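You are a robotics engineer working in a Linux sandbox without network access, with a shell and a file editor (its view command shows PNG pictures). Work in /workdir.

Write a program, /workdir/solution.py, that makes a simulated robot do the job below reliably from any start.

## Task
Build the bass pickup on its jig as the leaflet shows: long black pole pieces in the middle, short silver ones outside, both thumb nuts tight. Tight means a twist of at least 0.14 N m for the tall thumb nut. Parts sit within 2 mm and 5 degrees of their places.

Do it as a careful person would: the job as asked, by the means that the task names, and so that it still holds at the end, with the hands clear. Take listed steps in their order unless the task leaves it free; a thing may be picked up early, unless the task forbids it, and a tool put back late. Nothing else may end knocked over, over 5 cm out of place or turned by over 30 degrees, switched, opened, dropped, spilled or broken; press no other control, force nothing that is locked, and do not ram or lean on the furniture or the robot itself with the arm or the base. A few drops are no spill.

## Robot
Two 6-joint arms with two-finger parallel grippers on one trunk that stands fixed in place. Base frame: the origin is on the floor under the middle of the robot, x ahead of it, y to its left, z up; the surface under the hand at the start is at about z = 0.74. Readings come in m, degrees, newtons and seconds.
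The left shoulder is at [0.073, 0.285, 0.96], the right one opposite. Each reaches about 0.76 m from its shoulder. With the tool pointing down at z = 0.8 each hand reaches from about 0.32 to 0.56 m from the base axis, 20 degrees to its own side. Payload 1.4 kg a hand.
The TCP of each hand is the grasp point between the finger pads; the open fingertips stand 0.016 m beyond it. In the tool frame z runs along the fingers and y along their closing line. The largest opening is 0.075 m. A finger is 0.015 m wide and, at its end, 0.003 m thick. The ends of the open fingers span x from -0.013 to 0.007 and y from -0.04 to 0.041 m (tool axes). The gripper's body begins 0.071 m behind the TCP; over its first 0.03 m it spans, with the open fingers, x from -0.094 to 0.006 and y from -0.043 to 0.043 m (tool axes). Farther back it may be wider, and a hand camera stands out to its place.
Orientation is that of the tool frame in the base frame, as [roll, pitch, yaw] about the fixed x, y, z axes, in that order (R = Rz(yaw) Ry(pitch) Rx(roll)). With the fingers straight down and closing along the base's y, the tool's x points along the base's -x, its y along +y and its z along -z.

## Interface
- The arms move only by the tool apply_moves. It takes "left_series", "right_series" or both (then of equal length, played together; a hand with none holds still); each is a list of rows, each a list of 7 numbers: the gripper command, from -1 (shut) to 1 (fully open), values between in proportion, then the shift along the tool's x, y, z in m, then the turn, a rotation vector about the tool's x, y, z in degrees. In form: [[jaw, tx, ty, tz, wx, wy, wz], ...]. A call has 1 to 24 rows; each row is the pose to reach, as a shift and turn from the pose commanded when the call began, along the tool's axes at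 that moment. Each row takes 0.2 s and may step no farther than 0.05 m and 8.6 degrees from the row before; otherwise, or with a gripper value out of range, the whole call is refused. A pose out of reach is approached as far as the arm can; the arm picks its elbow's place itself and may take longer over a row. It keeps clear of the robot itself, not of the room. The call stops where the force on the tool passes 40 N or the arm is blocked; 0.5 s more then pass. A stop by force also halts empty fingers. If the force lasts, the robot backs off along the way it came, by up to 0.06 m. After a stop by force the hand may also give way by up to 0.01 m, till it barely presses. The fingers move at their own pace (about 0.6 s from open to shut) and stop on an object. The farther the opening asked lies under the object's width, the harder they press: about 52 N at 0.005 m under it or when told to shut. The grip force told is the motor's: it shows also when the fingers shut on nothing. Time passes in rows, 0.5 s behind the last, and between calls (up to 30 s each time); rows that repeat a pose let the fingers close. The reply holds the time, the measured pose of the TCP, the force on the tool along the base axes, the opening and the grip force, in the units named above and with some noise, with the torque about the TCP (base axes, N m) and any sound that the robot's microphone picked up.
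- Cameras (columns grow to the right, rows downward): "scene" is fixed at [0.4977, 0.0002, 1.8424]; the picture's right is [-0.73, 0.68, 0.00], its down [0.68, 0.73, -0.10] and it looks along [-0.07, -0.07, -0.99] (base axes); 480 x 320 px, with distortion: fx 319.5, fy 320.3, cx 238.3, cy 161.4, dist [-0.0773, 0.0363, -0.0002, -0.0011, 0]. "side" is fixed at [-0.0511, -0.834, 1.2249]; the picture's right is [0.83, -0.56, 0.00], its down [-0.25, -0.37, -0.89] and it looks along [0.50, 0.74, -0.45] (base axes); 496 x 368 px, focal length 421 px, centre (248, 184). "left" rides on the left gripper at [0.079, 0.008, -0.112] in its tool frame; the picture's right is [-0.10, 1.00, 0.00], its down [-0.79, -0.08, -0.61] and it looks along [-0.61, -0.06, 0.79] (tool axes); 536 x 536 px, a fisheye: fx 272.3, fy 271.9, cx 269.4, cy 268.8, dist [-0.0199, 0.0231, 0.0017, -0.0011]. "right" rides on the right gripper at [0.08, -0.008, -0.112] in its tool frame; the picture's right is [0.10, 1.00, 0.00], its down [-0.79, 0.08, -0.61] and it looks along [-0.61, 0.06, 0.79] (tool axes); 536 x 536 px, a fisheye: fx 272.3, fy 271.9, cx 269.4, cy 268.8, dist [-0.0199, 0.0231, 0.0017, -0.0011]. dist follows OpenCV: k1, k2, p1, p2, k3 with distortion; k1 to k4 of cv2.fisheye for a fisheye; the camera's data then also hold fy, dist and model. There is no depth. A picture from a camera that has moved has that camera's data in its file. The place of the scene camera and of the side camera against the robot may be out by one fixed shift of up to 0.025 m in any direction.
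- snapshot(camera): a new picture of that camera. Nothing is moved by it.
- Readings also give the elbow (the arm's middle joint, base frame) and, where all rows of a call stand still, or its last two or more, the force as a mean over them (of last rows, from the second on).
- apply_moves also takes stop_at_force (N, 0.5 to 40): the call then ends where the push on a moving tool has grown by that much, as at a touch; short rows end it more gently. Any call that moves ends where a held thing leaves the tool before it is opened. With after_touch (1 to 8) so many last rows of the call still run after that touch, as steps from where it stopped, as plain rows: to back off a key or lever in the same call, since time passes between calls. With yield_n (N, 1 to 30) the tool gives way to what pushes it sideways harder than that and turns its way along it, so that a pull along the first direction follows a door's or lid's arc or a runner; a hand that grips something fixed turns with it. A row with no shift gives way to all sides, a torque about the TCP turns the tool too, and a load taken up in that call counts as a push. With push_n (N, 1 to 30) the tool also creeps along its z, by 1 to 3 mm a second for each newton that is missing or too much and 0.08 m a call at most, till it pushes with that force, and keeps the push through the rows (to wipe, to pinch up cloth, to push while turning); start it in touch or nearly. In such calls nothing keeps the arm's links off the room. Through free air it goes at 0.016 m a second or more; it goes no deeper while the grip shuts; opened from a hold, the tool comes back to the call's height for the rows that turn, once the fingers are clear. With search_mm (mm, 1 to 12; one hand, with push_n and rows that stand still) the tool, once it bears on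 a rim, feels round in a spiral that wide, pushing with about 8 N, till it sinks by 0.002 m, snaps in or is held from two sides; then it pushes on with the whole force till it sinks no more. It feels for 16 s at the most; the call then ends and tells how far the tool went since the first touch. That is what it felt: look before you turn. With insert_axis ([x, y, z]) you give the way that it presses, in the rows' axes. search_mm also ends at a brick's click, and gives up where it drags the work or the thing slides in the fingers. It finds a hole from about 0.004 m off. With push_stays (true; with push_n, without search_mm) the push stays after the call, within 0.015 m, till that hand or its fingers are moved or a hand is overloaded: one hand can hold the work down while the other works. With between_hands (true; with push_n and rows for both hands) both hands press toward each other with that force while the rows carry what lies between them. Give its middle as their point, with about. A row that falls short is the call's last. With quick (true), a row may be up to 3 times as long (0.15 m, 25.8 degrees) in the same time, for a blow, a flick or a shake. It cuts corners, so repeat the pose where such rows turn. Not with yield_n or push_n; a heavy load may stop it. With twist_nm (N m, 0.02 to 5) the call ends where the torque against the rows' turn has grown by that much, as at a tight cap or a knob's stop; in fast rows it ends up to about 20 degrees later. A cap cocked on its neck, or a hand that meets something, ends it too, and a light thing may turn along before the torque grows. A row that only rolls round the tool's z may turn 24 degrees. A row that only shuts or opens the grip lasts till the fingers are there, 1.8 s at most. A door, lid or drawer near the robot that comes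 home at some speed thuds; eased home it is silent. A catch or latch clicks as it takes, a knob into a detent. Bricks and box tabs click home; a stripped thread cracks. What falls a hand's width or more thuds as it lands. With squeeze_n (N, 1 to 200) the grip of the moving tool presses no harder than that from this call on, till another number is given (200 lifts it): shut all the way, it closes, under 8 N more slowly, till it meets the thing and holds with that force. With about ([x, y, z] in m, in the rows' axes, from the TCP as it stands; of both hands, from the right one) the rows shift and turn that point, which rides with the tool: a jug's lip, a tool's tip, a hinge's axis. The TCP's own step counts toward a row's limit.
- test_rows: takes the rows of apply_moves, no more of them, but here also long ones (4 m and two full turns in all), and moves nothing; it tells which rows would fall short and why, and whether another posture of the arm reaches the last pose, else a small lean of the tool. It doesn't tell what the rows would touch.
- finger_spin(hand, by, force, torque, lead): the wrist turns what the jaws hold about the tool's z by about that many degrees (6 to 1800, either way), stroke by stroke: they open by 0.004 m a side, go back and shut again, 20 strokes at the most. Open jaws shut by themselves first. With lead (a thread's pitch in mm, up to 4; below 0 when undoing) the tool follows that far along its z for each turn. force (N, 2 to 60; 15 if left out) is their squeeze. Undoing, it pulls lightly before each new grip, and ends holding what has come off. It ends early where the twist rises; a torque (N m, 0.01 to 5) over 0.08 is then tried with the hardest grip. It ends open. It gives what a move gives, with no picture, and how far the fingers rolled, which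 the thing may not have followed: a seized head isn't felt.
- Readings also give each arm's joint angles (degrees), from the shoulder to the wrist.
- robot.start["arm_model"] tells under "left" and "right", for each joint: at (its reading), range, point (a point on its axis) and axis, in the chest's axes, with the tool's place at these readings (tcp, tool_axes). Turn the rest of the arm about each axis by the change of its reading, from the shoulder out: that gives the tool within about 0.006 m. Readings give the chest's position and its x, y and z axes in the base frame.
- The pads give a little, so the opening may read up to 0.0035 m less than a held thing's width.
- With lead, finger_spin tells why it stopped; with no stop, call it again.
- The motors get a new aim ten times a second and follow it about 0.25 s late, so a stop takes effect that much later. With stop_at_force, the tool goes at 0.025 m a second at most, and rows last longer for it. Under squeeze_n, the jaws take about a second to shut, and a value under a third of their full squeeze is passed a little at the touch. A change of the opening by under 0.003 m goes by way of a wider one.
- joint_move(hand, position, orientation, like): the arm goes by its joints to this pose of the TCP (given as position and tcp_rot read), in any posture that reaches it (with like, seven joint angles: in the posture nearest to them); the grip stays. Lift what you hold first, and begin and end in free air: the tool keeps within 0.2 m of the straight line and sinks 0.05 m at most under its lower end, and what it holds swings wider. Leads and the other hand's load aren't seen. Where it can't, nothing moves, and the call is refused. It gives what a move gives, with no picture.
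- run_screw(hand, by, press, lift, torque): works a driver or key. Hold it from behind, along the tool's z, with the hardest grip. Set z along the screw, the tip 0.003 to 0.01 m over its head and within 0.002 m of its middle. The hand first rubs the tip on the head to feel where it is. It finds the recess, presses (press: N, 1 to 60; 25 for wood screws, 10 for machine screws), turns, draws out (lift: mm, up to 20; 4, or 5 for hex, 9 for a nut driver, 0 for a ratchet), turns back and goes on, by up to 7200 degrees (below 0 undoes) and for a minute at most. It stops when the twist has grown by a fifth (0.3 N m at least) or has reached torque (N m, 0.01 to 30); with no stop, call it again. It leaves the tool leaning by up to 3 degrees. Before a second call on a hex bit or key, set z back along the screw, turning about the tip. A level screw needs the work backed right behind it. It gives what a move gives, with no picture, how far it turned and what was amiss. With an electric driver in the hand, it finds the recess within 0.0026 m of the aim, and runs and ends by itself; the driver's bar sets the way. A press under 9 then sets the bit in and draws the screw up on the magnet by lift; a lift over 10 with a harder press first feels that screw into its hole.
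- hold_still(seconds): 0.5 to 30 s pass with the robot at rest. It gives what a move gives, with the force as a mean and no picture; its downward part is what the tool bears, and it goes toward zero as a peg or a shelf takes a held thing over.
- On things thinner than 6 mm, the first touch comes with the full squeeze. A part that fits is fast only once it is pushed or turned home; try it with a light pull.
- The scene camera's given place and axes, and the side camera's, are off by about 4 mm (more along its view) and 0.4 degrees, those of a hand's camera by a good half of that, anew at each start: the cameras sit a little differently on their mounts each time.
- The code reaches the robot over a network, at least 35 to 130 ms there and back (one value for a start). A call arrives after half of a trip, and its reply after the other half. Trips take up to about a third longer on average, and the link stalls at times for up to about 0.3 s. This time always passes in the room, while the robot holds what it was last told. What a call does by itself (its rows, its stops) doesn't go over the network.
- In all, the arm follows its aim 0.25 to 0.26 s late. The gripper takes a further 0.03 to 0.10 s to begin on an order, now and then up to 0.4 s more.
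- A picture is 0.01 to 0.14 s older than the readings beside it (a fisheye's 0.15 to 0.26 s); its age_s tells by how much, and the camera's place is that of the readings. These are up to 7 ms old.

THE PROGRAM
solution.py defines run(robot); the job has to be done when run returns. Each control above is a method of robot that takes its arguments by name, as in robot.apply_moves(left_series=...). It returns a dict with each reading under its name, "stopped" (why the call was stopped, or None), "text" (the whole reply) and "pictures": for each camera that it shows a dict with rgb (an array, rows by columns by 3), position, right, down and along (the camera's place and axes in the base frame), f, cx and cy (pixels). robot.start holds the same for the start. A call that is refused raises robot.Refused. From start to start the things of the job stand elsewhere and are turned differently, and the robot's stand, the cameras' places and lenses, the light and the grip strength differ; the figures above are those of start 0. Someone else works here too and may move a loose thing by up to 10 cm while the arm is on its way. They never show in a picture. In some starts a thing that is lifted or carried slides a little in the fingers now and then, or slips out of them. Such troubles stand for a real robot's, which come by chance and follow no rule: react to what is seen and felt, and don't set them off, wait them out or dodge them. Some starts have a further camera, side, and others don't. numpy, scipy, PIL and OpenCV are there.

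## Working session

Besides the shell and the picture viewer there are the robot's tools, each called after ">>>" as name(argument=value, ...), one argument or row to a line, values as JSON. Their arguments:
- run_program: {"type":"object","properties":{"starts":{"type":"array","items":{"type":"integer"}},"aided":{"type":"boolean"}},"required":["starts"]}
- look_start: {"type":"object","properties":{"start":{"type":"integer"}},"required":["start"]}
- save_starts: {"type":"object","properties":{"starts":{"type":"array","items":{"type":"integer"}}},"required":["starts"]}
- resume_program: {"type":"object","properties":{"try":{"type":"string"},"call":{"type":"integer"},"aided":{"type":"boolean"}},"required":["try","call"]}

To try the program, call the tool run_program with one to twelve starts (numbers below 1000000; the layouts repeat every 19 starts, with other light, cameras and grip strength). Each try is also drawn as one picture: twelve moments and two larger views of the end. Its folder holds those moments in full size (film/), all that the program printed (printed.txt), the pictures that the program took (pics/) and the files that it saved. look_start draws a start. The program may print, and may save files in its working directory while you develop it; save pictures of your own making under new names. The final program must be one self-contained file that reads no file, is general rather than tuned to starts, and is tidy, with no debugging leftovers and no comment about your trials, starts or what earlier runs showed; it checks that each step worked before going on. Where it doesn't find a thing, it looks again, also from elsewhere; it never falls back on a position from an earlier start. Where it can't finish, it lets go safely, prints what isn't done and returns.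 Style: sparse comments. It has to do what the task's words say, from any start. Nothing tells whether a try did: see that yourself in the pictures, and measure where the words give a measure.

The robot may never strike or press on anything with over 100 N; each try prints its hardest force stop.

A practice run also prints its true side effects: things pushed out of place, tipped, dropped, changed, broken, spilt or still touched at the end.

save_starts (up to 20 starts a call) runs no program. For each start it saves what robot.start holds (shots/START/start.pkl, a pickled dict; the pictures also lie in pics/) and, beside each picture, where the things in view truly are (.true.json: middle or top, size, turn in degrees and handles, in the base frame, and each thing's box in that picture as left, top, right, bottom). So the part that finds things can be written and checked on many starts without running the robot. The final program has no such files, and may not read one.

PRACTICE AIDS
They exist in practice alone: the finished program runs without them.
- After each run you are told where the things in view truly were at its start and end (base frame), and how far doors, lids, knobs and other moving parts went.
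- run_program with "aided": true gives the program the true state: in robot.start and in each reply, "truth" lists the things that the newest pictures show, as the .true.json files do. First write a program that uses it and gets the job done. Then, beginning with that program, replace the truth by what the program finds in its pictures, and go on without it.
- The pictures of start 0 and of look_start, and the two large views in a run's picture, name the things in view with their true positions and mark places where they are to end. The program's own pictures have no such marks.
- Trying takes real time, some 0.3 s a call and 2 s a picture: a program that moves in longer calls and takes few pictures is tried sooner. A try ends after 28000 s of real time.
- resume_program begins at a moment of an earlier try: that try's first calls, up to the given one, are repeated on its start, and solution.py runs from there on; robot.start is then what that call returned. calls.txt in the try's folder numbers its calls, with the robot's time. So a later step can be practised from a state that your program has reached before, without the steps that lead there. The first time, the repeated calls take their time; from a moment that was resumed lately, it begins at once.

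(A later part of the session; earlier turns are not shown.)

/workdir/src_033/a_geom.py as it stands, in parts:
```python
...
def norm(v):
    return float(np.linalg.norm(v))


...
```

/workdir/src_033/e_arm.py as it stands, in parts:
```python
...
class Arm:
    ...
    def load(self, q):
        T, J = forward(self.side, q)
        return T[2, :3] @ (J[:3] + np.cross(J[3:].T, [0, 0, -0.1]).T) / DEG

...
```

View /tmp/m239.png

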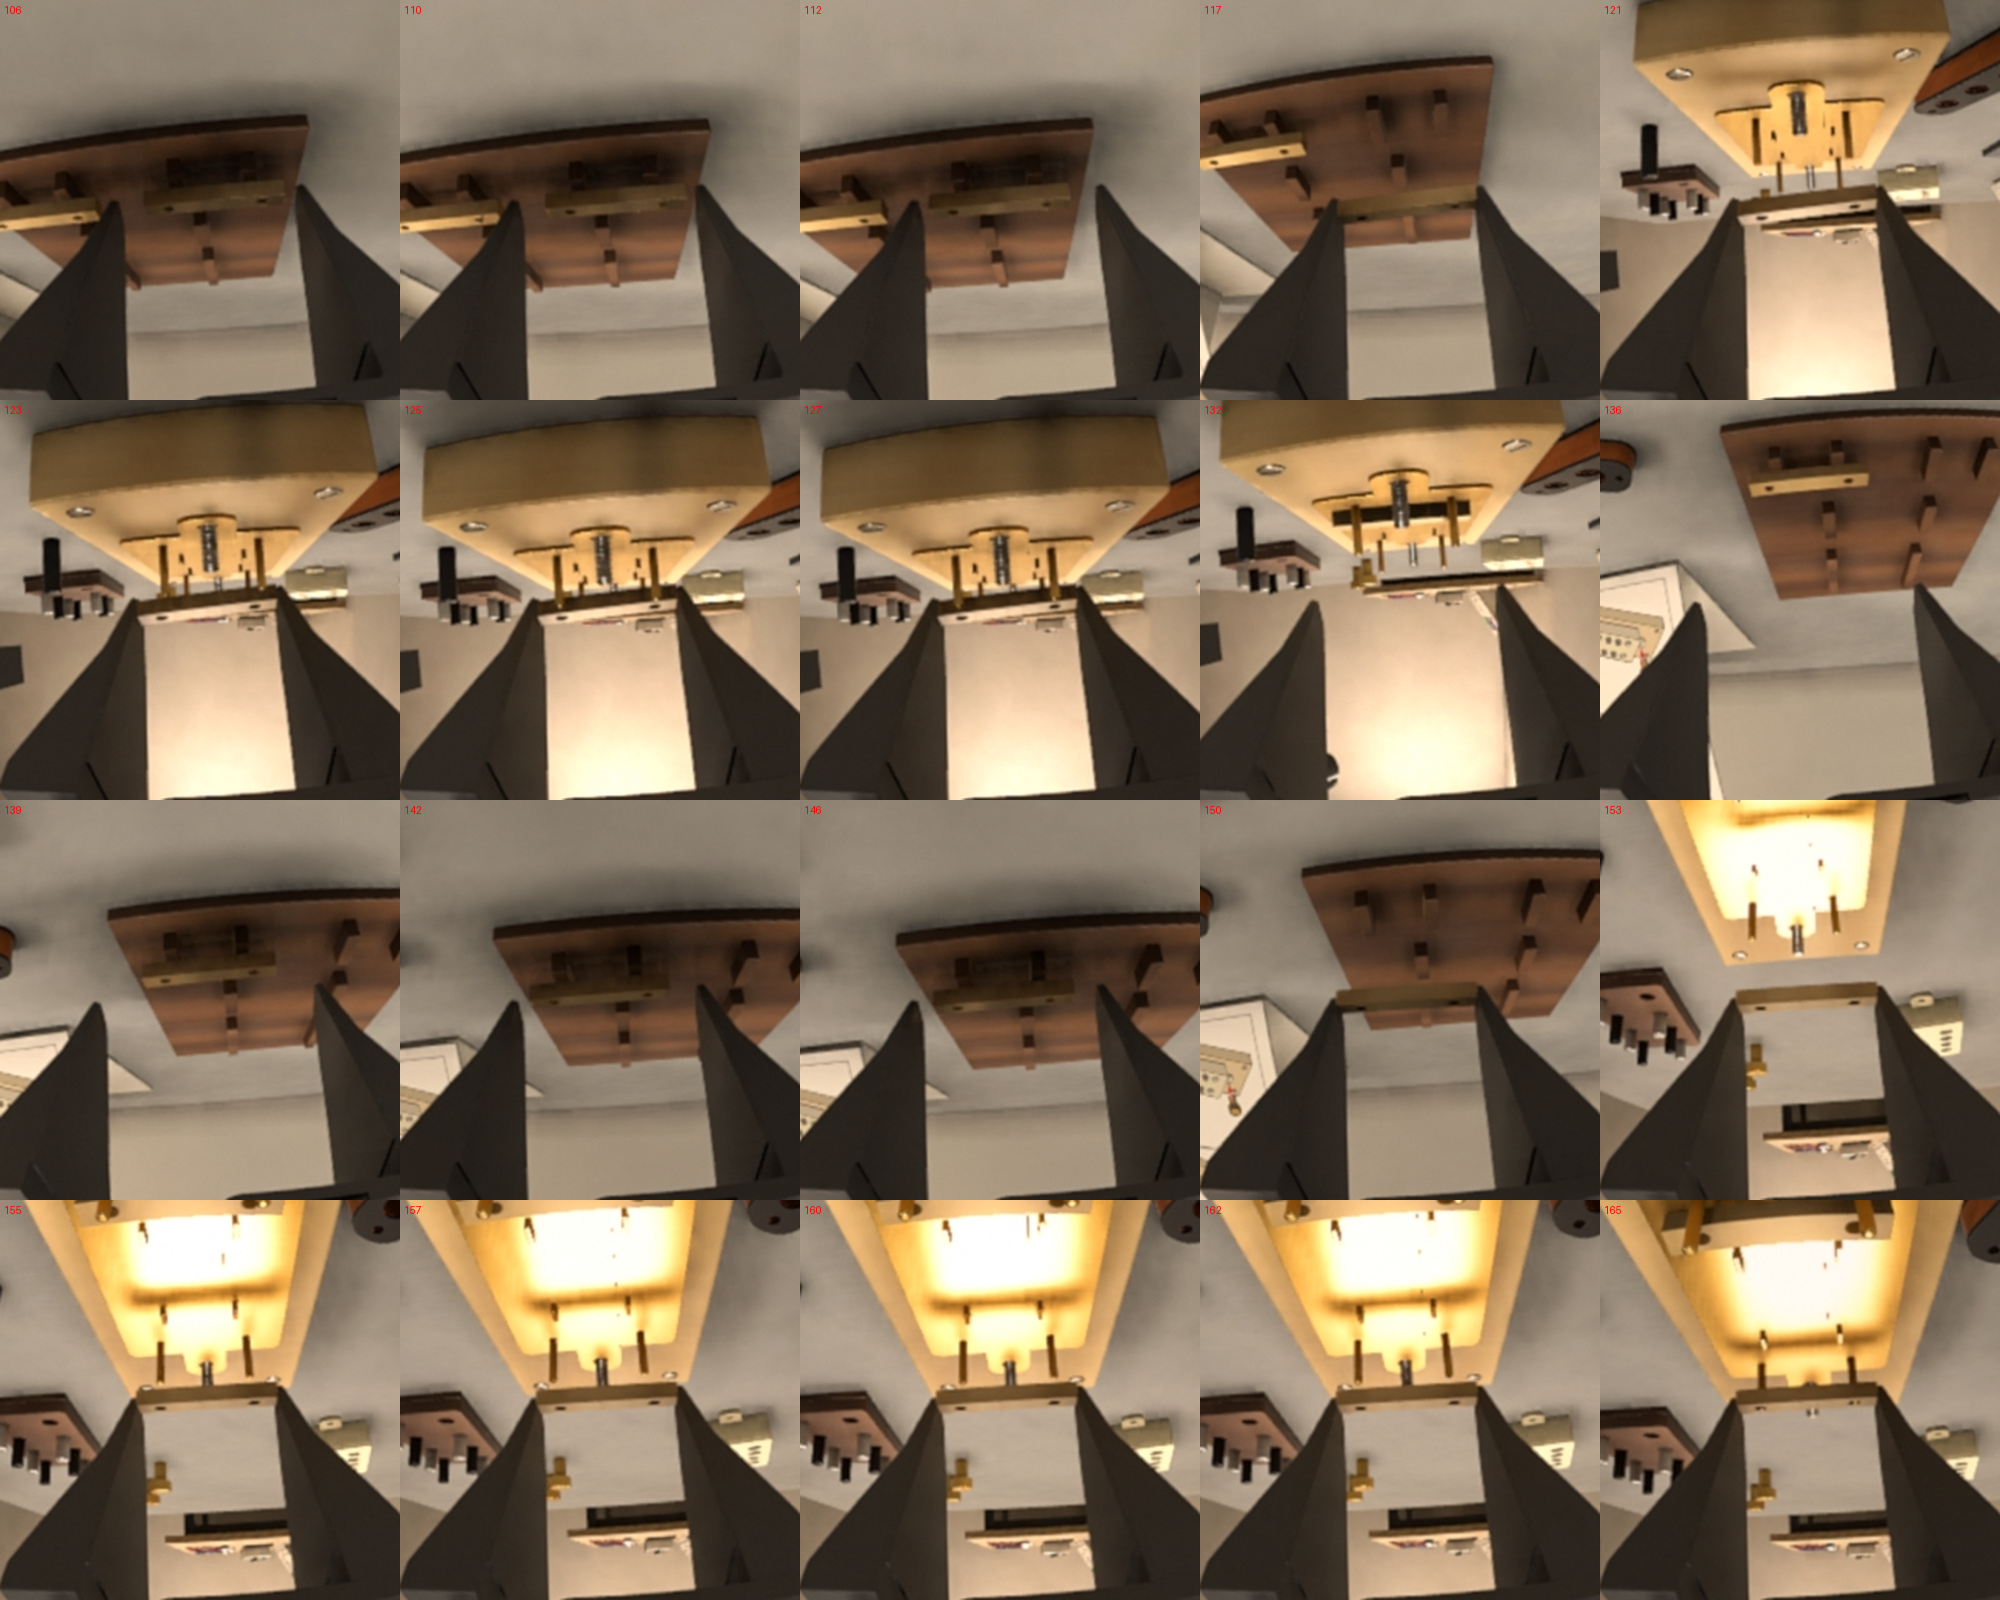

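```bash
cd /workdir; nproc; for d in runs/03[0-4]_*; do echo $d $(stat -c %y $d/pics/000_left.png | cut -c12-19) $(stat -c %y $d/film.png | cut -c12-19) $(tail -1 $d/calls.txt); done
python3 -c "
import json,numpy as np
for n in (121,123,127,132,162,169):
    j=json.load(open(f'runs/034_start239/pics/{n}_left.json')); s=np.array([0.5,0.06 if n<140 else -0.02,0.765]); d=np.array(j['position'])-s
    print(n,d,np.degrees(np.arcsin(d[2]/np.linalg.norm(d))))"
```

```text
2
runs/031_start205 00:00:00 364 499.1 s apply_moves
runs/032_start212 00:00:00 00:00:00 982 1402.4 s apply_moves
runs/032_start213 00:00:00 00:00:00 954 1395.8 s apply_moves
runs/032_start214 00:00:00 00:00:00 852 1231.3 s apply_moves
runs/032_start215 00:00:00 00:00:00 853 1262.3 s apply_moves
runs/032_start216 00:00:00 00:00:00 875 1356.3 s apply_moves
runs/032_start217 00:00:00 00:00:00 1166 1756.6 s apply_moves
runs/032_start218 00:00:00 00:00:00 991 1449.2 s apply_moves
runs/032_start219 00:00:00 00:00:00 877 1356.6 s apply_moves
runs/032_start220 00:00:00 00:00:00 954 1447.8 s apply_moves
runs/032_start221 00:00:00 00:00:00 837 1202.5 s apply_moves
runs/032_start222 00:00:00 00:00:00 1110 1647.8 s apply_moves
runs/032_start224 00:00:00 00:00:00 993 1474.2 s apply_moves
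runs/034_start223 00:00:00 00:00:00 936 1414.6 s apply_moves
runs/034_start225 00:00:00 00:00:00 913 1336.4 s apply_moves
runs/034_start226 00:00:00 00:00:00 864 1346.5 s apply_moves
runs/034_start227 00:00:00 00:00:00 938 1358.0 s apply_moves
runs/034_start228 00:00:00 00:00:00 834 1324.7 s apply_moves
runs/034_start229 00:00:00 00:00:00 850 1285.1 s apply_moves
runs/034_start230 00:00:00 00:00:00 837 1278.6 s apply_moves
runs/034_start236 00:00:00 00:00:00 1222 1772.2 s apply_moves
runs/034_start237 00:00:00 00:00:00 928 1373.1 s apply_moves
runs/034_start239 00:00:00 00:00:00 2457 2543.7 s apply_moves
runs/034_start241 00:00:00 00:00:00 880 1311.7 s apply_moves
runs/034_start243 00:00:00 00:00:00 900 1330.3 s apply_moves
121 [0.0035 0.1477 0.042 ] 15.869411161561127
123 [0.0029 0.1449 0.0251] 9.825492476335064
127 [0.0045 0.1451 0.0218] 8.540236024568394
132 [0.0038 0.1436 0.0311] 12.215893274727328
162 [0.0065 0.1408 0.0761] 28.364962262026456
169 [0.0063 0.1415 0.0859] 31.23540150680948stat: cannot statx 'runs/031_start205/pics/000_left.png': No such file or directory
```

```bash
cd /workdir; cat src/f_plan.py; grep -n "def views_of" -A42 src/g_find.py src/h_job.py; grep -n "def check_swing" -A36 src/i_job.py
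```

```text
# ---------------------------------------------------------------- grips

FINGERTIPS = np.array([(x, 0, 15.5) for x in (6.5, -1)]) * MM
TRAVEL = 0.845
ROUND = ("long pole", "short pole", "nut")
RAKED = ("spacer", "bar", "coil", "shell")
ALL_ROUND = tuple(range(0, 360, 30))

# Where the fingers take a part, which ways they may close there, its width there, how high over its underside
# the fingertips stay, and how poor the grip is. A rough grip serves only to move the part on the table.
Style = collections.namedtuple("Style", "at yaws width tip cost upside_down", defaults=[False])
ROUGH = 1.5
STYLES = {
    "plate": [Style((39.5, 0), (0, 180), 34.5, 5.5, 0)]
    + [Style((39.5, y), ALL_ROUND, 2.5, 6, ROUGH) for y in (16, -16)],
    "spacer": [Style((0, 0), (0,), 8, 0.8, 0), Style((0, 0), (90,), 48, 0.8, 1)],
    "bar": [Style((0, 0), (0,), 21, 1, 0), Style((22, 0), (0, 180), 21, 1, ROUGH), Style((0, 0), (90,), 69, 1, 2)],
    "coil": [Style((0, 0), (0,), 20.7, 1.5, 0), Style((26, 0), (0, 180), 20.7, 1.5, ROUGH),
             Style((0, 0), (0,), 20.7, 6, ROUGH)],
    "long pole": [Style((0, 0), (0,), 9.5, 16.5, 0)],
    "short pole": [Style((0, 0), (0,), 9.5, 14.5, 0)],
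    "shell": [Style((0, 0), (0,), 59.1, 7, 0), Style((30, 0), (0, 180), 59.1, 4, ROUGH),
              Style((0, 0), (0,), 59.1, 13.5, ROUGH)],
    "nut": [Style((0, 0), (0,), 20, 20.5, 0), Style((0, 0), (0,), 11.5, 13, ROUGH, True)],
}
# The pitches of the hand at which its camera shows a held part well enough to seat it.
SEATING = {"bar": (-15, 45), "long pole": (15, 40), "short pole": (15, 40), "nut": (-15, 35)}
Hold = collections.namedtuple("Hold", "style pad G cost")
Grip = collections.namedtuple("Grip", "cost arm hold like opening")
Way = collections.namedtuple("Way", "cost take put")


def cheapest(options, default=None):
    return min(options, key=lambda option: option[0], default=default)


def holds(kind):
    """The ways to hold a part; G is the tool in the part's frame, pad is the point of the tool that pinches."""
    pad = np.array([0.5 if kind in ROUND or kind == "plate" else 2.5, 0, 12]) * MM
    low, high = SEATING.get(kind, (-30, 55))
    across = [-105, -90, -75, 75, 90, 105] * (kind in LYING)
    for style, pitch in itertools.product(STYLES[kind], [*range(-50, 66, 5), *across]):
        for yaw in style.yaws * (not style.upside_down or pitch not in across):
            R = downward(yaw, pitch)
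            rise = ((pad - FINGERTIPS) @ R[2]).max()
            G = frame(np.array([*style.at, style.tip]) * MM + UP * rise - R @ pad, R)
            G = flipped(kind) @ G if style.upside_down else G
            yield Hold(style, pad, G, style.cost if low <= pitch <= high else max(style.cost, ROUGH))


def pitch_of(tools):
    return np.arcsin(np.clip(-tools[..., 2, 0], -1, 1)) / DEG


def likenesses(kind):
    """The turns after which a part looks the same."""
    turns = [place(yaw=yaw) for yaw in range(0, 360, 15 if kind in ROUND else 180)]
    return np.array(turns + [flipped(kind) @ T for T in turns if "pole" in kind or kind == "spacer"])


def off_table(tools):
    """The tool frames, lifted where the fingertips would touch the table, and by how much."""
    lift = np.maximum(0, TABLE + 0.7 * MM - tools[..., 2, 3] - (tools[..., 2, :3] @ FINGERTIPS.T).min(-1))
    tools = tools.copy()
    tools[..., 2, 3] += lift
    return tools, lift


def resting(shape, T, floor=TABLE):
    """The frame, moved straight down till the shape touches the floor."""
    return shifted(T, UP * (floor - apply(T, shape.rims[:, :3])[:, 2].min()))


# A nut that stood on its head is let go like this, and falls on its side.
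TOPPLING = resting(SHAPES["nut"], lying(5.75, 28.5, -18), 0)


def bearing(arm, point):
    d = point - shoulder(arm.side)
    return np.arctan2(d[1], d[0]) / DEG


def hand_points(opening):
    """Points on the hand in the tool frame, and the room that each needs."""
    points = []
    for z, back, thick in ((15.5, -1, 2.6), (12, -5.5, 3.2), (8, -11, 3.9), (3, -15.5, 4.8), (-4, -22, 6),
                           (-12, -29, 7.4), (-26, -42, 13.5), (-42, -57, 20), (-56, -70, 27)):
        for share, side in itertools.product(np.linspace(0, 1, 3 if z > 5 else 6), (1, -1)):
            for y in (0, thick + (2.6 - thick) * share * 0.7):
                points.append((6.5 + (back - 6.5) * share, side * (opening / 2 + y), z, max(0, 4 - z) * 0.08))
    points += [(x, y, z, 6) for x in np.linspace(-94, 6, 6) for y in np.linspace(-47, 47, 6) for z in (-60, -100)]
    points += [(x, y, -112, 6) for x in (25, 45) for y in (-12, 12)] + [(80, y, -112, 20) for y in (-8, 8)]
    points = np.array(points) * MM
    return points[:, :3], points[:, 3]


OPEN_HAND = hand_points(75)[0]


def room_for(points, need, things):
    """The least clearance, in mm, of points in the room from things given as (shape, frame)."""
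    room = 0.03
    for shape, T in things:
        local = apply(inv(T), points)
        near = np.linalg.norm(local - shape.middle, axis=1) < shape.radius + 0.04
        if near.any():
            room = min(room, (shape.clearance(local[near]) - need[near]).min())
    return room / MM


def effort(arm, tools):
    """How ill the tool frames suit the arm; infinite where it can't come down to them."""
    tools, lift = off_table(tools)
    high = tools.copy()
    high[..., 2, 3] += 0.03
    margin = np.minimum(arm.margin(tools), arm.margin(high))
    pitch, roll = pitch_of(tools), np.arcsin(np.clip(tools[..., 2, 1], -1, 1)) / DEG
    stretch = np.maximum(0, 88 - arm.ideal(tools)[..., 2])
    cost = (np.maximum(0, 12 - margin) / 8) ** 2 + (stretch / 32) ** 2 + ((pitch - 5) / 35) ** 2 + (roll / 25) ** 2
    cost = cost + arm.shunned(tools)
    return np.where((margin > 1) & (lift < 3 * MM) & (tools[..., 2, 2] < -0.35), cost, np.inf)


class Planner:
    """Finds grips that take one part from place to place."""

    def __init__(self, world, arms, thing):
        self.arms, self.kind, self.shape = arms, thing.kind, thing.shape
        self.others = [(t.shape, t.T) for t in world.things if t is not thing]
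        self.holds, self.likes = list(holds(thing.kind)), likenesses(thing.kind)
        self.outline = self.shape.rims[::max(1, len(self.shape.rims) // 40), :3]
        self.G = self.likes @ np.array([hold.G for hold in self.holds])[:, None]
        self.costs = np.array([hold.cost for hold in self.holds])

    def efforts(self, arm, T, seated):
        cost = effort(arm, T @ self.G)
        if seated:
            cost[self.costs >= ROUGH] = np.inf
            if self.kind == "nut":
                cost = np.max([np.roll(cost, k, 1) for k in range(7)], 0)
        return cost

    def room(self, tool, opening, T):
        """The room, in mm, that the hand has beside the part at T."""
        points, need = hand_points(opening)
        points = apply(tool, points)
        return min(room_for(points + UP * 1.5 * MM, need, self.others), room_for(points, need, [(self.shape, T)]) + 2,
                   (points[:, 2] - TABLE - need).min() / MM + 3.3)

    def grip(self, arm, h, T, efforts, seated=False):
        """The best grip with this hold that has room, or None."""
        hold, best = self.holds[h], None
        for k in np.argsort(efforts):
            if efforts[k] >= (best.cost if best else np.inf):
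                break
            tool = off_table(T @ self.G[h, k])[0]
            for gap in (7, 4.5, 2.5 if seated else 3):
                opening = min(hold.style.width + 2 * gap, 75)
                room = self.room(tool, opening, T)
                cost = efforts[k] + (max(0, 4 - room) / 2.5) ** 2 + (7 - gap) / (15 if seated else 5)
                if room > 0.8 and (not best or cost < best.cost):
                    best = Grip(cost, arm, hold, self.likes[k], opening * MM)
                if room >= 4:
                    break
        return best

    def grips(self, T, seated, count):
        """Some of the best grips at T."""
        found = []
        for arm in self.arms:
            efforts = self.efforts(arm, T, seated)
            order = [h for h in np.argsort(efforts.min(1) + self.costs) if efforts[h].min() < np.inf]
            found += itertools.islice(filter(None, (self.grip(arm, h, T, efforts[h], seated) for h in order)), count)
        return found

    def direct(self, T, goal, seated=True):
        """The best way from T to the goal without letting go, or None."""
        options, best = [], None
        for arm in self.arms:
            here, there = self.efforts(arm, T, False), self.efforts(arm, goal, seated)
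            bounds = here.min(1) + there.min(1) + self.costs
            options += [(bounds[h], arm, h, here[h], there[h]) for h in np.flatnonzero(bounds < np.inf)]
        for bound, arm, h, here, there in sorted(options, key=lambda option: option[0]):
            if best and bound >= best.cost:
                break
            take = self.grip(arm, h, T, here)
            put = take and self.grip(arm, h, goal, there, seated)
            if put and (not best or take.cost + put.cost + self.costs[h] < best.cost):
                best = Way(take.cost + put.cost + self.costs[h], take, put)
        return best

    def free_places(self, rest, step=0.025):
        """Frames on the table where the part has room, and a cost for having little."""
        period = 1 if self.kind in ROUND and tilt_of(rest) < 45 else 360 if self.kind == "nut" else 180
        places = np.array([frame((x, y, TABLE), rot("z", yaw)) for x in np.arange(0.26, 0.58, step)
                           for y in np.arange(-0.45, 0.48, step) for yaw in range(0, period, 30)])
        footprint = apply(rest, self.outline) * [1, 1, 0] + UP * 3 * MM
        points = np.einsum("vij,nj->vni", places[:, :3, :3], footprint) + places[:, None, :3, 3]
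        room = np.full(len(places), 0.04)
        for shape, T in self.others:
            near = np.linalg.norm(places[:, :3, 3] - T[:3, 3], axis=1) < shape.radius + self.shape.radius + 0.05
            room[near] = np.minimum(room[near], shape.clearance(apply(inv(T), points[near])).min(1, initial=1))
        return places[room > 0.014] @ rest, (0.04 - room[room > 0.014]) * 40

    def least_effort(self, grips, places):
        costs = [effort(g.arm, places[:, None] @ self.likes @ g.hold.G).min(1) + g.cost + g.hold.cost for g in grips]
        return np.min(costs + [np.full(len(places), np.inf)], 0)

    def stopover(self, T, places, cost, onward, count):
        """The best way from T to one of the places, given the way on from there, as (cost, way, place), or None."""
        distance = np.linalg.norm(places[:, :3, 3] - T[:3, 3], axis=1)
        cost = cost + self.least_effort(self.grips(T, False, 4), places) + 2 * distance
        found = []
        for v in np.argsort(cost)[:10 * count]:
            first = cost[v] < np.inf and len(found) < count and self.direct(T, places[v], False)
            second = first and onward(places[v])
            if second:
                found.append((first.cost + second[0], first, places[v]))
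        return cheapest(found)

    def staged(self, T, goal):
        """By way of a place on the table, where the part is set upright and taken anew."""
        places, cost = self.free_places(place(z=4 * (self.kind == "spacer" and tilt_of(T) > 45)))
        cost = cost + self.least_effort(self.grips(goal, True, 4), places)
        return self.stopover(T, places, cost, lambda U: self.direct(U, goal), 3)

    def relaid(self, T, goal):
        """For a part that can't be set upright from where it is: by way of a better place to lie."""
        places, cost = self.free_places(LYING[self.kind], 0.04)
        slanting = [h for h in self.holds if round(pitch_of(h.G)) in (-40, 50) and not h.style.upside_down]
        cost = cost + self.least_effort([Grip(0, arm, hold, None, 0) for arm in self.arms for hold in slanting], places)
        lean = inv(LYING[self.kind]) @ TOPPLING if self.kind == "nut" and tilt_of(T) > 135 else np.eye(4)
        return self.stopover(T, places @ lean, cost, lambda U: self.staged(U @ inv(lean), goal), 1)

    def clear(self, T):
        points = apply(T, self.outline) + UP * 2 * MM
        return room_for(points, np.zeros(len(points)), self.others) > 4

    def dragged(self, T, point, facing, way):
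        """The part's frames as a point of its side is pushed along the way, 5 mm apart, while it has room."""
        gyration = 0.85 * (self.shape.high[:2] ** 2).sum()
        for _ in range(20):
            lever = np.cross(UP, T[:3, :3] @ point)
            push = np.linalg.solve(np.eye(3) + np.outer(lever, lever) / gyration, way * 5 * MM)
            T = frame(T[:3, 3] + push, turn(UP * (lever @ push) / gyration) @ T[:3, :3])
            if T[:3, :3] @ facing @ unit(push) > -0.75 or not self.clear(T):
                return
            yield T

    def remoteness(self, T):
        """A cost for a part that no grip reaches: how near it can be drawn from T."""
        costs = []
        for arm in self.arms:
            way = (shoulder(arm.side) - T[:3, 3]) * [1, 1, 0]
            blocked = (d for d in np.arange(0, 0.15, 0.02) if not self.clear(shifted(T, unit(way) * (d + 0.02))))
            costs.append(3 + 20 * (norm(way) - 0.7 * next(blocked, 0.16)))
        return min(costs)

    def hook(self, T, point, facing):
        """The easiest grip that has the shut fingertips beside this point of the part, or None."""
        tip, out, options = apply(T, point), T[:3, :3] @ facing * MM, []
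        for arm, swing, pitch in itertools.product(self.arms, (-20, -10, 0, 10, 20), range(21, 52, 3)):
            R = downward(bearing(arm, tip) + swing, pitch)
            tool = frame(tip - R @ FINGERTIPS[0], R)
            options.append((float(effort(arm, shifted(tool, 8 * out))), arm, tool))
        points, need = hand_points(0)
        for cost, arm, tool in sorted(options, key=lambda option: option[0]):
            beside = (shifted(tool, back * out) for back in range(4, 26 * (cost < 8)))
            tool = next((U for U in beside if room_for(apply(U, points), need, [(self.shape, T)]) > 2.5), None)
            if tool is not None and effort(arm, tool) < np.inf and self.room(tool, 0, T) > 1:
                hold = Hold(Style((0, 0), (), 0, point[2] / MM, 0), None, inv(T) @ tool, 0)
                return Grip(float(effort(arm, tool)), arm, hold, None, 0.0)

    def pushes(self, T):
        """The ways to push the part with shut fingertips, as (cost, grip, push, place)."""
        slab = max(self.shape.slabs, key=lambda s: s.z1)
        sides = [((x, y), (0, y)) for x in (-0.7, -0.3, 0, 0.3, 0.7) for y in (1, -1)]
        ends = [((x, 0), (x, 0)) for x in (1, -1)]
        for at, facing in sides + ends:
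            point, facing = np.r_[slab.half * at, max(MM, slab.z1 - 5.5 * MM)], np.r_[facing, 0]
            grip = self.hook(T, point, facing)
            for skew in (-24, -12, 0, 12, 24) if grip else ():
                way = -rot("z", yaw_of(T) + skew) @ facing
                for step, U in enumerate(self.dragged(T, point, facing, way), 1):
                    push = way * (5 * step + 3) * MM
                    end = shifted(T @ grip.hold.G, push)
                    if step % 2 == 0 and (effort(grip.arm, end) == np.inf or self.room(end, 0, raised(T, -99)) < 1):
                        break
                    if step % 2 == 0 and step > 2:
                        yield grip.cost / 5 + step / 30 + abs(skew) / 60 + abs(facing[0]), grip, push, U

    def raked(self, T):
        """A push that brings the part to where a grip reaches it, or else nearer, as (grip, push, place), or None."""
        pushes, best = list(self.pushes(T)), (np.inf, None)
        bounds = [cost + min((self.efforts(arm, U, False).min(1) + self.costs).min() for arm in self.arms)
                  for cost, *_, U in pushes]
        for k in np.argsort(bounds)[:40]:
            for grip in self.grips(pushes[k][3], False, 1) if bounds[k] < min(best[0], 9) else ():
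                best = cheapest([best, (pushes[k][0] + grip.cost + grip.hold.cost, pushes[k][1:])])
        nearer = ((cost / 4 + self.remoteness(push[2]), push) for cost, *push in pushes)
        return best[1] or cheapest(itertools.chain([(self.remoteness(T), None)], nearer))[1]
src/h_job.py:80:    def views_of(self, point, distance, count=2):
src/h_job.py-81-        """The steepest pictures of the point that the hands can take, each from another side."""
src/h_job.py-82-        options, views, rays = [], [], []
src/h_job.py-83-        for arm, swing, pitch, off, more in itertools.product(
src/h_job.py-84-                self.arms, range(-100, 101, 25), range(-20, 61, 10), (0.1, 0.35), (0, 0.04, 0.1)):
src/h_job.py-85-            T = self.aimed(arm, point, bearing(arm, point) + swing, pitch, distance + more, off)
src/h_job.py-86-            if T[2, 3] > TRAVEL - 0.02 and arm.margin(T) > 6:
src/h_job.py-87-                ray = unit(apply(T, arm.mount.local[:3, 3]) - point)
src/h_job.py-88-                options.append((2 * (1 - ray[2]) + 5 * more + 0.1 * arm.shunned(T), ray, arm, T))
src/h_job.py-89-        for _ in range(count):
src/h_job.py-90-            options.sort(key=lambda o: o[0] + sum(2 * max(0, 0.45 - norm(o[1] - ray)) for ray in rays)
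src/h_job.py-91-                         + np.abs(o[2].ideal(o[3]) - o[2].q).max() / 600)
src/h_job.py-92-            for _, ray, arm, T in itertools.islice((o for o in options if self.before_leaflet(o[3])), 1):
src/h_job.py-93-                views.append(self.world.keep(self.with_jig(self.visit(arm, T))))
src/h_job.py-94-                rays.append(ray)
src/h_job.py-95-        return views
src/h_job.py-96-
src/h_job.py-97-    def with_jig(self, view):
src/h_job.py-98-        if clearness(view, self.jig.shape, self.jig.T) > 0.12:
src/h_job.py-99-            self.world.observe(view, self.jig, least=0.45)
src/h_job.py-100-        return view
src/h_job.py-101-
src/h_job.py-102-    def find_jig(self, arm):
src/h_job.py-103-        for yaw, distance in ((25, 0.36), (60, 0.33), (0, 0.33)):
src/h_job.py-104-            view = self.view_from(arm, (0.47, -0.05 * arm.side), yaw * arm.side, 0, distance)
src/h_job.py-105-            for _, T in TEMPLATES["jig"][0].spots([view], [clear_part(view)], JIG_AREA, 2, 1.5):
src/h_job.py-106-                jig = self.jig or self.world.add("jig", known(T), spread(40, 0.3, 0.05, 8))
src/h_job.py-107-                if self.world.observe(view, jig, least=0.45, guess=inv(view.camera().T) @ T) > 0.45:
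src/h_job.py-108-                    self.jig = jig
src/h_job.py-109-                    return view
src/h_job.py-110-                if not self.jig:
src/h_job.py-111-                    self.world.forget(jig)
src/h_job.py-112-        raise Failure("the jig is not to be seen")
src/h_job.py-113-
src/h_job.py-114-    def survey(self):
src/h_job.py-115-        for arm in self.arms:
src/h_job.py-116-            arm.find_mount(arm.view(self.robot.start["pictures"][arm.name]))
src/h_job.py-117-        for arm in self.arms[::-1]:
src/h_job.py-118-            self.park(arm)
src/h_job.py-119-            if not arm.mounted:
src/h_job.py-120-                arm.find_mount(arm.view())
src/h_job.py-121-        views = []
src/h_job.py-122-        for arm in self.arms:
296:    def check_swing(arm):
297-        low, high = SEATING.get(arm.held.kind, (-90, 90))
298-        if not low - 8 < pitch_of(inv(arm.held.local)) < high + 10:
299-            raise Mishap("the " + arm.held.kind + " has swung in the fingers")
300-
301-    def aim(self, arm, seat, goal, aside):
302-        """Nudges the part over its seat, to where lowering the shoulder alone will bring it onto its guides."""
303-        tolerance = np.array([seat.aim, seat.aim, 2.4, 1.2, 0.9, seat.twist])
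304-        for attempt in range(10):
305-            self.look_at_seat(arm, seat, *self.slides(arm))
306-            self.check_swing(arm)
307-            x, J = self.offset(arm, seat, goal)
308-            x[2] -= seat.entry
309-            onto = np.eye(6) - np.outer(J[:, 1], np.eye(6)[2]) / J[2, 1]
310-            onto[2] = np.eye(6)[2]
311-            miss = (np.r_[aside, 4.5, 0, 0, 0] - onto @ x) / tolerance
312-            trace("aim", x, miss)
313-            allowed = 1 + np.array([1, 1, 2, 2, 2, 1]) * 0.12 * (attempt + 1)
314-            if self.guided(arm, seat, goal) or (np.abs(miss) < allowed).all():
315-                break
316-            arm.nudge(arm.best_nudge(miss, onto @ J / tolerance[:, None]))
317-
318-    def tap(self, arm, seat, goal):
319-        """Lowers the shoulder. Tells whether the part went onto its guides."""
320-        x, J = self.offset(arm, seat, goal)
321-        start = arm.q + SHOULDER_JOINT * arm.friction[0, 1]
322-        down = start + SHOULDER_JOINT * max(0, x[2] - seat.entry + 4) / -J[2, 1]
323-        arm.play([*np.linspace(start, down, 4)[1:], down, down])
324-        for more in (0.35, 0.7):
325-            if self.offset(arm, seat, goal)[0][2] > seat.entry - seat.bite - 0.8:
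326-                arm.play([down + SHOULDER_JOINT * more] * 3)
327-        self.look_at_seat(arm, seat, sigmas(0.1, 0.1, 0.1, 0.1, 3, 0.1))
328-        trace("tap", self.offset(arm, seat, goal)[0] - np.eye(6)[2] * seat.entry, self.guided(arm, seat, goal))
329-        return self.guided(arm, seat, goal)
330-
331-    def lower(self, arm, seat, goal):
332-        """Down the guides. Tells whether the part may be let go."""
```

```bash
cd /workdir; cat dev/aid.py; grep -h "sits spacer" runs/032_*/printed.txt runs/032_*/*.log runs/032_*/trace* 2>/dev/null | head -60; ls runs/032_start220
```

```text
# ================================================================ development harness
import os, pickle, time, io, traceback
np.set_printoptions(precision=2, suppress=True, linewidth=170)
CALLS = [0]; T0 = time.time(); LAST = {}; NPIC = [0]; RECORD = [False]; QUIET = [False]; LIMIT = [6, 4200]
def trace(*a):
    with open('dbg.txt', 'a') as f:
        print('%4d' % CALLS[0], *[round(float(x), 2) if isinstance(x, float) else x for x in a], file=f)
Arm.__repr__ = lambda s: s.name
Grip.__repr__ = lambda g: '<%s w%.0f@%d p%.0f y%.0f o%.0f c%.1f>' % (g.arm.name, g.hold.style.width, g.hold.style.at[0], np.arcsin(-g.hold.G[2, 0]) / DEG, yaw_of(g.like), g.opening * 1e3, g.cost)
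Thing.__repr__ = lambda t: '%s(%.0f,%.0f,%.1f,%.0f,%.1f)' % (t.kind, *(t.T[:2, 3] * 1e3), (t.T[2, 3] - TABLE) * 1e3, yaw_of(t.T), tilt_of(t.T))
class Spy:
    def __init__(s, robot): s.r = robot; s.start = robot.start; s.Refused = robot.Refused
    def __getattr__(s, name):
        if name.startswith('__'): raise AttributeError(name)
        f = getattr(s.r, name)
        def call(**k):
            if time.time() - T0 > LIMIT[1]: raise SystemError('too long')
            r = f(**k); CALLS[0] += 1
            if RECORD[0]: os.makedirs('rec', exist_ok=True); pickle.dump((name, r), open('rec/%04d.pkl' % CALLS[0], 'wb'))
            if name == 'snapshot':
                flush(); LAST['truth'] = r.get('truth'); LAST['cam'] = k['camera']; LAST['call'] = CALLS[0]
            else:
                LAST['reply'] = r
                ex = [l for l in r['text'].split('\n') if not l.startswith(('left_', 'right_', 'chest', 'time_s', 'left joints', 'right joints'))]
                if ex or r['stopped']: trace('  !', name, r['stopped'], ex)
            return r
        return call
DRAW = []
def flush():
    if not DRAW: return
    os.makedirs('ov', exist_ok=True)
    view = DRAW[0][0]
    pickle.dump(([(kind, view.lens(apply(m.pose, m.outline.p)).astype(np.float32), getattr(m.outline, 'weight', np.zeros(len(m.outline.p))).astype(np.float16), m.quality) for _, kind, m in DRAW],
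                 cv2.imencode('.jpg', view.rgb.astype(np.uint8), [1, 95])[1]), open('ov/%04d.pkl' % LAST.get('call', 0), 'wb'))
    trace('   see', LAST.get('call'), LAST.get('cam')[0], ' '.join(LAST.pop('notes', [])))
    DRAW.clear()
_refine = Outline.refine
def refine(s, *a):
    r = _refine(s, *a); s.weight = r[2]; return r
Outline.refine = refine
_match, _observe = World.match, World.observe
def match(s, view, thing, *a, **k):
    r = _match(s, view, thing, *a, **k); LAST.setdefault('m', []).append(r); return r
def observe(s, view, thing, *a, **k):
    LAST['m'] = []; q = _observe(s, view, thing, *a, **k)
    if LAST['m'] and not QUIET[0]:
        i = int(np.argmin([abs(m[2].quality - q) for m in LAST['m']])); seen, _, m = LAST['m'][i]
        d = untwist(inv(seen.T) @ m.pose) / UNITS
        DRAW.append((view, thing.kind, m)); LAST.setdefault('notes', []).append('%s%s:%.2f(%.1f,%.1f)' % (thing.kind.replace(' ', ''), '*' * i, q, norm(d[:3]), norm(d[3:])))
    return q
World.match, World.observe = match, observe
_trace = trace
def trace(*a):
    if DRAW and a[0] != '   see': flush()
    _trace(*a)
    if a[0] == 'MISHAP':
        LIMIT[0] -= 1
        if LIMIT[0] < 0: raise SystemError('too many mishaps')
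class Pick(pickle.Pickler):
    def persistent_id(s, o):
        if isinstance(o, Spy): return ('robot',)
        if isinstance(o, type) and globals().get(o.__name__) is o: return ('g', o.__name__)
        if isinstance(o, Shape): return ('shape', [k for k, v in SHAPES.items() if v is o][0])
        if isinstance(o, Seat): return ('seat', [i for i, x in enumerate(SEATS) if x is o][0])
        if isinstance(o, View): return ('none',)
def checkpoint(*state):
    os.makedirs('ck', exist_ok=True)
    for a in state[0].arms: a.reply = {k: v for k, v in a.reply.items() if k not in ('pictures', 'truth', 'arm_model')}
    with open('ck/%04d.pkl' % CALLS[0], 'wb') as f: Pick(f).dump(state)
    trace('checkpoint')
def restore(robot, run, call):
    class U(pickle.Unpickler):
        def persistent_load(s, p): return {'robot': lambda: robot, 'g': lambda: globals()[p[1]], 'shape': lambda: SHAPES[p[1]], 'seat': lambda: SEATS[p[1]], 'none': lambda: None}[p[0]]()
    CALLS[0] = call
    return U(open('/workdir/runs/%s/ck/%04d.pkl' % (run, call), 'rb')).load()
KINDS = {'pickup base plate': 'plate', 'ferrite bar': 'bar', 'maple spacer': 'spacer', 'pickup coil': 'coil', 'short pole piece': 'short pole', 'long pole piece': 'long pole',
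         'pickup shell': 'shell', 'tall thumb nut': 'nut', 'pickup parts board': 'tray', 'pole piece rack': 'rack'}
_search_at = Bench.search_at
def search_at(s, point, kind):
    q = QUIET[0]; trace('search_at', point, kind); QUIET[0] = True; _search_at(s, point, kind); QUIET[0] = q
Bench.search_at = search_at
def logline(*v):
    with open('moves.txt', 'a') as f: print(*['%.3f' % x if not isinstance(x, str) else x for x in np.hstack(v[1:]).tolist()], v[0], file=f)
_nudge, _go = Arm.nudge, Arm.go
def nudge(s, change):
    q, d, b = s.q.copy(), s.drag(np.sign(change), s.extra), s.error[12:18].copy(); _nudge(s, change)
    logline('nudge', CALLS[0], s.side, bool(s.held), q, s.sent - q, d, s.q - q, change)
def go(s, *frames, **k):
    q = s.q.copy(); goals = [s.angles(T) for T in frames]; last = goals[-1] - (goals[-2] if len(goals) > 1 else q); d = s.drag(np.sign(last) * (np.abs(last) > .3))
    _go(s, *frames, **k); logline('go', CALLS[0], s.side, k.get('speed', 1), q, s.sent - q, d, s.q - q, last)
_line = Arm.line
def line(s, T, *a, **k):
    q = s.q.copy(); last = s.angles(T) - q; d = s.drag(np.sign(last) * (np.abs(last) > .3))
    _line(s, T, *a, **k); logline('go', CALLS[0], s.side, 0.5, q, s.sent - q, d, s.q - q, last)
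Arm.nudge, Arm.go, Arm.line = nudge, go, line
def start_number(): return int(os.getcwd().split('start')[-1].split('_')[0])
def keep_layout(job):
    if 'fake' not in os.getcwd(): pickle.dump([(t.kind, t.T) for t in job.world.things], open('layout.pkl', 'wb'))
def guarded(f):
    def run(robot):
        try: f(Spy(robot))
        except Exception: trace(traceback.format_exc()); print(traceback.format_exc()[-600:])
        flush(); trace('cpu', time.process_time(), 'real', time.time() - T0)
    return run
Hold.__new__.__defaults__ = (0,)
calls.txt
ck
dbg.txt
film
film.png
layout.pkl
moves.txt
ov
pics
printed.txt
solution.py
```

```bash
cd /workdir; for d in runs/032_*; do echo $d $(grep -h "cpu" $d/dbg.txt) $(grep -h "DONE [0-3] " $d/dbg.txt | awk '{print $NF}'); grep -hE "way (spacer|coil|shell|plate)" $d/dbg.txt | grep False | sed -E 's/\([^)]*\)//' | awk '{printf "%s %s %s %s | ", $3,$10,$11,$12} END {print ""}'; grep -h "sits spacer" $d/dbg.txt; done; grep -h cpu runs/02[5-8]_*/dbg.txt runs/03[01]_*/dbg.txt -H | cut -c1-100; grep -hE "way spacer" runs/0[23]*/dbg.txt | grep False | sed -E 's/\([^)]*\)//' | awk '{print $11,$12}' | sort | uniq -c
```

```text
runs/032_start212 982 cpu 64.36 real 4234.74 242 331 469 634
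plate <left w34@39 p5 | spacer <left w8@0 p20 | spacer <left w8@0 p25 | coil <left w21@0 p-5 | coil <left w21@0 p35 | shell <left w59@0 p45 | 
  90 sits spacer [0.74 0.74] [ 0.04  0.29 -0.26] [0.12 0.62 0.25]
 130 sits spacer [0.77 0.77] [ 0.4   0.25 -0.  ] [0.45 0.37 0.36]
runs/032_start213 954 cpu 64.62 real 3999.37 244 406 508 632
plate <right w34@39 p25 | spacer <left w8@0 p25 | spacer <left w8@0 p20 | spacer <left w8@0 p15 | coil <left w21@0 p20 | coil <left w21@0 p45 | shell <right w59@0 p15 | 
 109 sits spacer [0.76 0.76] [-0.23  0.5   0.15] [-0.18  0.81  0.28]
 137 sits spacer [0.76 0.76] [ 0.36  0.56 -0.69] [ 0.42  0.73 -0.14]
runs/032_start214 852 cpu 47.84 real 4674.2 243 367 488 622
plate <left w34@39 p15 | spacer <left w8@0 p20 | spacer <right w8@0 p25 | coil <left w21@0 p25 | coil <left w21@0 p20 | shell <right w59@0 p25 | 
 100 sits spacer [0.76 0.78] [ 0.82 -0.23 -0.32] [ 0.85 -0.13 -0.04]
 134 sits spacer [0.8 0.8] [-0.88 -0.34 -0.1 ] [-0.82 -0.1   0.06]
runs/032_start215 853 cpu 53.99 real 3892.06 293 390 533 688
plate <left w34@39 p5 | spacer <left w8@0 p5 | spacer <left w8@0 p10 | coil <left w21@0 p15 | coil <left w21@0 p40 | shell <right w59@0 p40 | 
 100 sits spacer [0.75 0.76] [-0.38 -0.52 -0.6 ] [-0.3  -0.18  0.01]
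 144 sits spacer [0.76 0.76] [ 0.44  0.21 -1.38] [ 0.58  0.33 -0.35]
runs/032_start216 875 cpu 52.36 real 4325.8 287 385 474 591
plate <left w34@39 p30 | spacer <left w8@0 p10 | spacer <left w8@0 p10 | coil <left w21@0 p-30 | coil <left w21@0 p50 | shell <right w59@0 p35 | 
  96 sits spacer [0.79 0.8 ] [-0.16  0.44 -0.46] [-0.12  0.64 -0.1 ]
 122 sits spacer [0.74 0.76] [ 0.6   0.04 -0.63] [ 0.62  0.18 -0.33]
runs/032_start217 1166 cpu 87.06 real 6263.81 312 471 569 678
plate <left w34@39 p-20 | spacer <left w8@0 p30 | spacer <left w8@0 p45 | coil <left w21@0 p-30 | coil <left w21@0 p45 | shell <left w59@0 p45 | 
 121 sits spacer [0.7  0.71] [ 0.19  0.14 -0.07] [0.28 0.26 0.5 ]
 148 sits spacer [0.71 0.68] [ 0.1   0.15 -0.34] [0.13 0.48 0.13]
runs/032_start218 991 cpu 81.05 real 4113.94 284 383 470 565
plate <left w34@39 p0 | spacer <left w8@0 p15 | spacer <left w8@0 p20 | coil <left w21@0 p-10 | coil <left w21@0 p15 | shell <right w59@0 p50 | 
 104 sits spacer [0.74 0.76] [-0.67 -0.38  0.2 ] [-0.59  0.15  0.34]
 130 sits spacer [0.74 0.75] [ 0.13 -0.01 -0.07] [0.18 0.23 0.25]
runs/032_start219 877 cpu 64.74 real 4090.58 318 427 531 637
plate <left w34@39 p15 | spacer <left w8@0 p20 | spacer <left w8@0 p30 | coil <left w21@0 p35 | coil <left w21@0 p20 | shell <right w59@0 p35 | 
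 102 sits spacer [0.74 0.74] [-0.25  0.06  0.43] [-0.22  0.12  0.74]
 133 sits spacer [0.7  0.73] [-0.17  0.6  -0.12] [-0.13  0.74  0.35]
runs/032_start220 954 cpu 57.52 real 4097.38 339 488 593 833
plate <left w34@39 p20 | plate <left w34@39 p15 | spacer <left w48@0 p30 | spacer <left w48@0 p35 | coil <left w21@0 p30 | coil <left w21@0 p25 | coil <right w21@0 p40 | shell <right w59@0 p30 | 
 132 sits spacer [0.8  0.84] [ 0.22  0.04 -0.79] [ 0.31  0.46 -0.23]
 161 sits spacer [0.7  0.65] [-0.53 -2.97 -4.41] [-0.3  -1.53 -3.22]
runs/032_start221 837 cpu 53.02 real 3861.86 292 394 500 630
plate <left w34@39 p15 | spacer <left w8@0 p15 | spacer <left w8@0 p25 | coil <right w21@0 p20 | coil <left w21@0 p15 | shell <right w59@0 p15 | 
 103 sits spacer [0.77 0.77] [-0.03  0.25  0.29] [-0.01  0.46  0.44]
 135 sits spacer [0.73 0.73] [ 0.36 -0.02 -0.16] [0.4  0.06 0.13]
runs/032_start222 1110 cpu 64.85 real 4876.18 251 358 455 706
plate <left w34@39 p-5 | spacer <left w8@0 p20 | spacer <left w8@0 p25 | coil <left w21@0 p-15 | coil <left w21@0 p45 | shell <right w59@0 p35 | 
  91 sits spacer [0.73 0.76] [-0.37  0.02  0.51] [-0.35  0.07  0.62]
 119 sits spacer [0.73 0.74] [0.25 0.34 0.12] [0.32 0.68 0.54]
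runs/032_start224 993 cpu 87.25 real 4233.67 316 421 527 656
plate <left w34@39 p15 | plate <left w34@39 p35 | spacer <left w8@0 p10 | spacer <left w8@0 p20 | coil <left w21@0 p15 | coil <left w21@0 p15 | shell <right w59@0 p30 | 
 114 sits spacer [0.77 0.77] [-0.22  0.32  0.08] [-0.05  0.52  1.15]
 145 sits spacer [0.73 0.75] [-0.1  -0.81 -0.66] [ 0.   -0.41 -0.35]
runs/025_start110/dbg.txt: 161 cpu 8.26 real 212.66
runs/026_start103/dbg.txt:   2 cpu 7.91 real 360.17
runs/027_start115/dbg.txt: 846 cpu 188.16 real 3054.6
runs/027_start117/dbg.txt: 954 cpu 248.99 real 3480.92
runs/027_start119/dbg.txt: 840 cpu 193.13 real 3097.59
runs/027_start121/dbg.txt: 898 cpu 222.11 real 3542.99
runs/027_start122/dbg.txt:1134 cpu 298.79 real 4450.3
runs/027_start123/dbg.txt: 974 cpu 317.68 real 4136.37
runs/027_start124/dbg.txt:1093 cpu 328.28 real 3578.3
runs/027_start127/dbg.txt: 960 cpu 209.05 real 3682.08
runs/027_start128/dbg.txt: 950 cpu 200.99 real 3451.4
runs/027_start129/dbg.txt:1013 cpu 297.05 real 3703.64
runs/027_start130/dbg.txt:1665 cpu 557.54 real 8381.83
runs/027_start132/dbg.txt: 862 cpu 194.59 real 3900.95
runs/028_start130/dbg.txt:1014 cpu 43.2 real 2790.2
runs/031_start205/dbg.txt:  26 cpu 2.05 real 705.04
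      3 w48@0 p30
      3 w48@0 p35
     11 w8@0 p10
     14 w8@0 p15
     28 w8@0 p20
     24 w8@0 p25
     12 w8@0 p30
      8 w8@0 p35
      1 w8@0 p40
      4 w8@0 p45
      5 w8@0 p5
```

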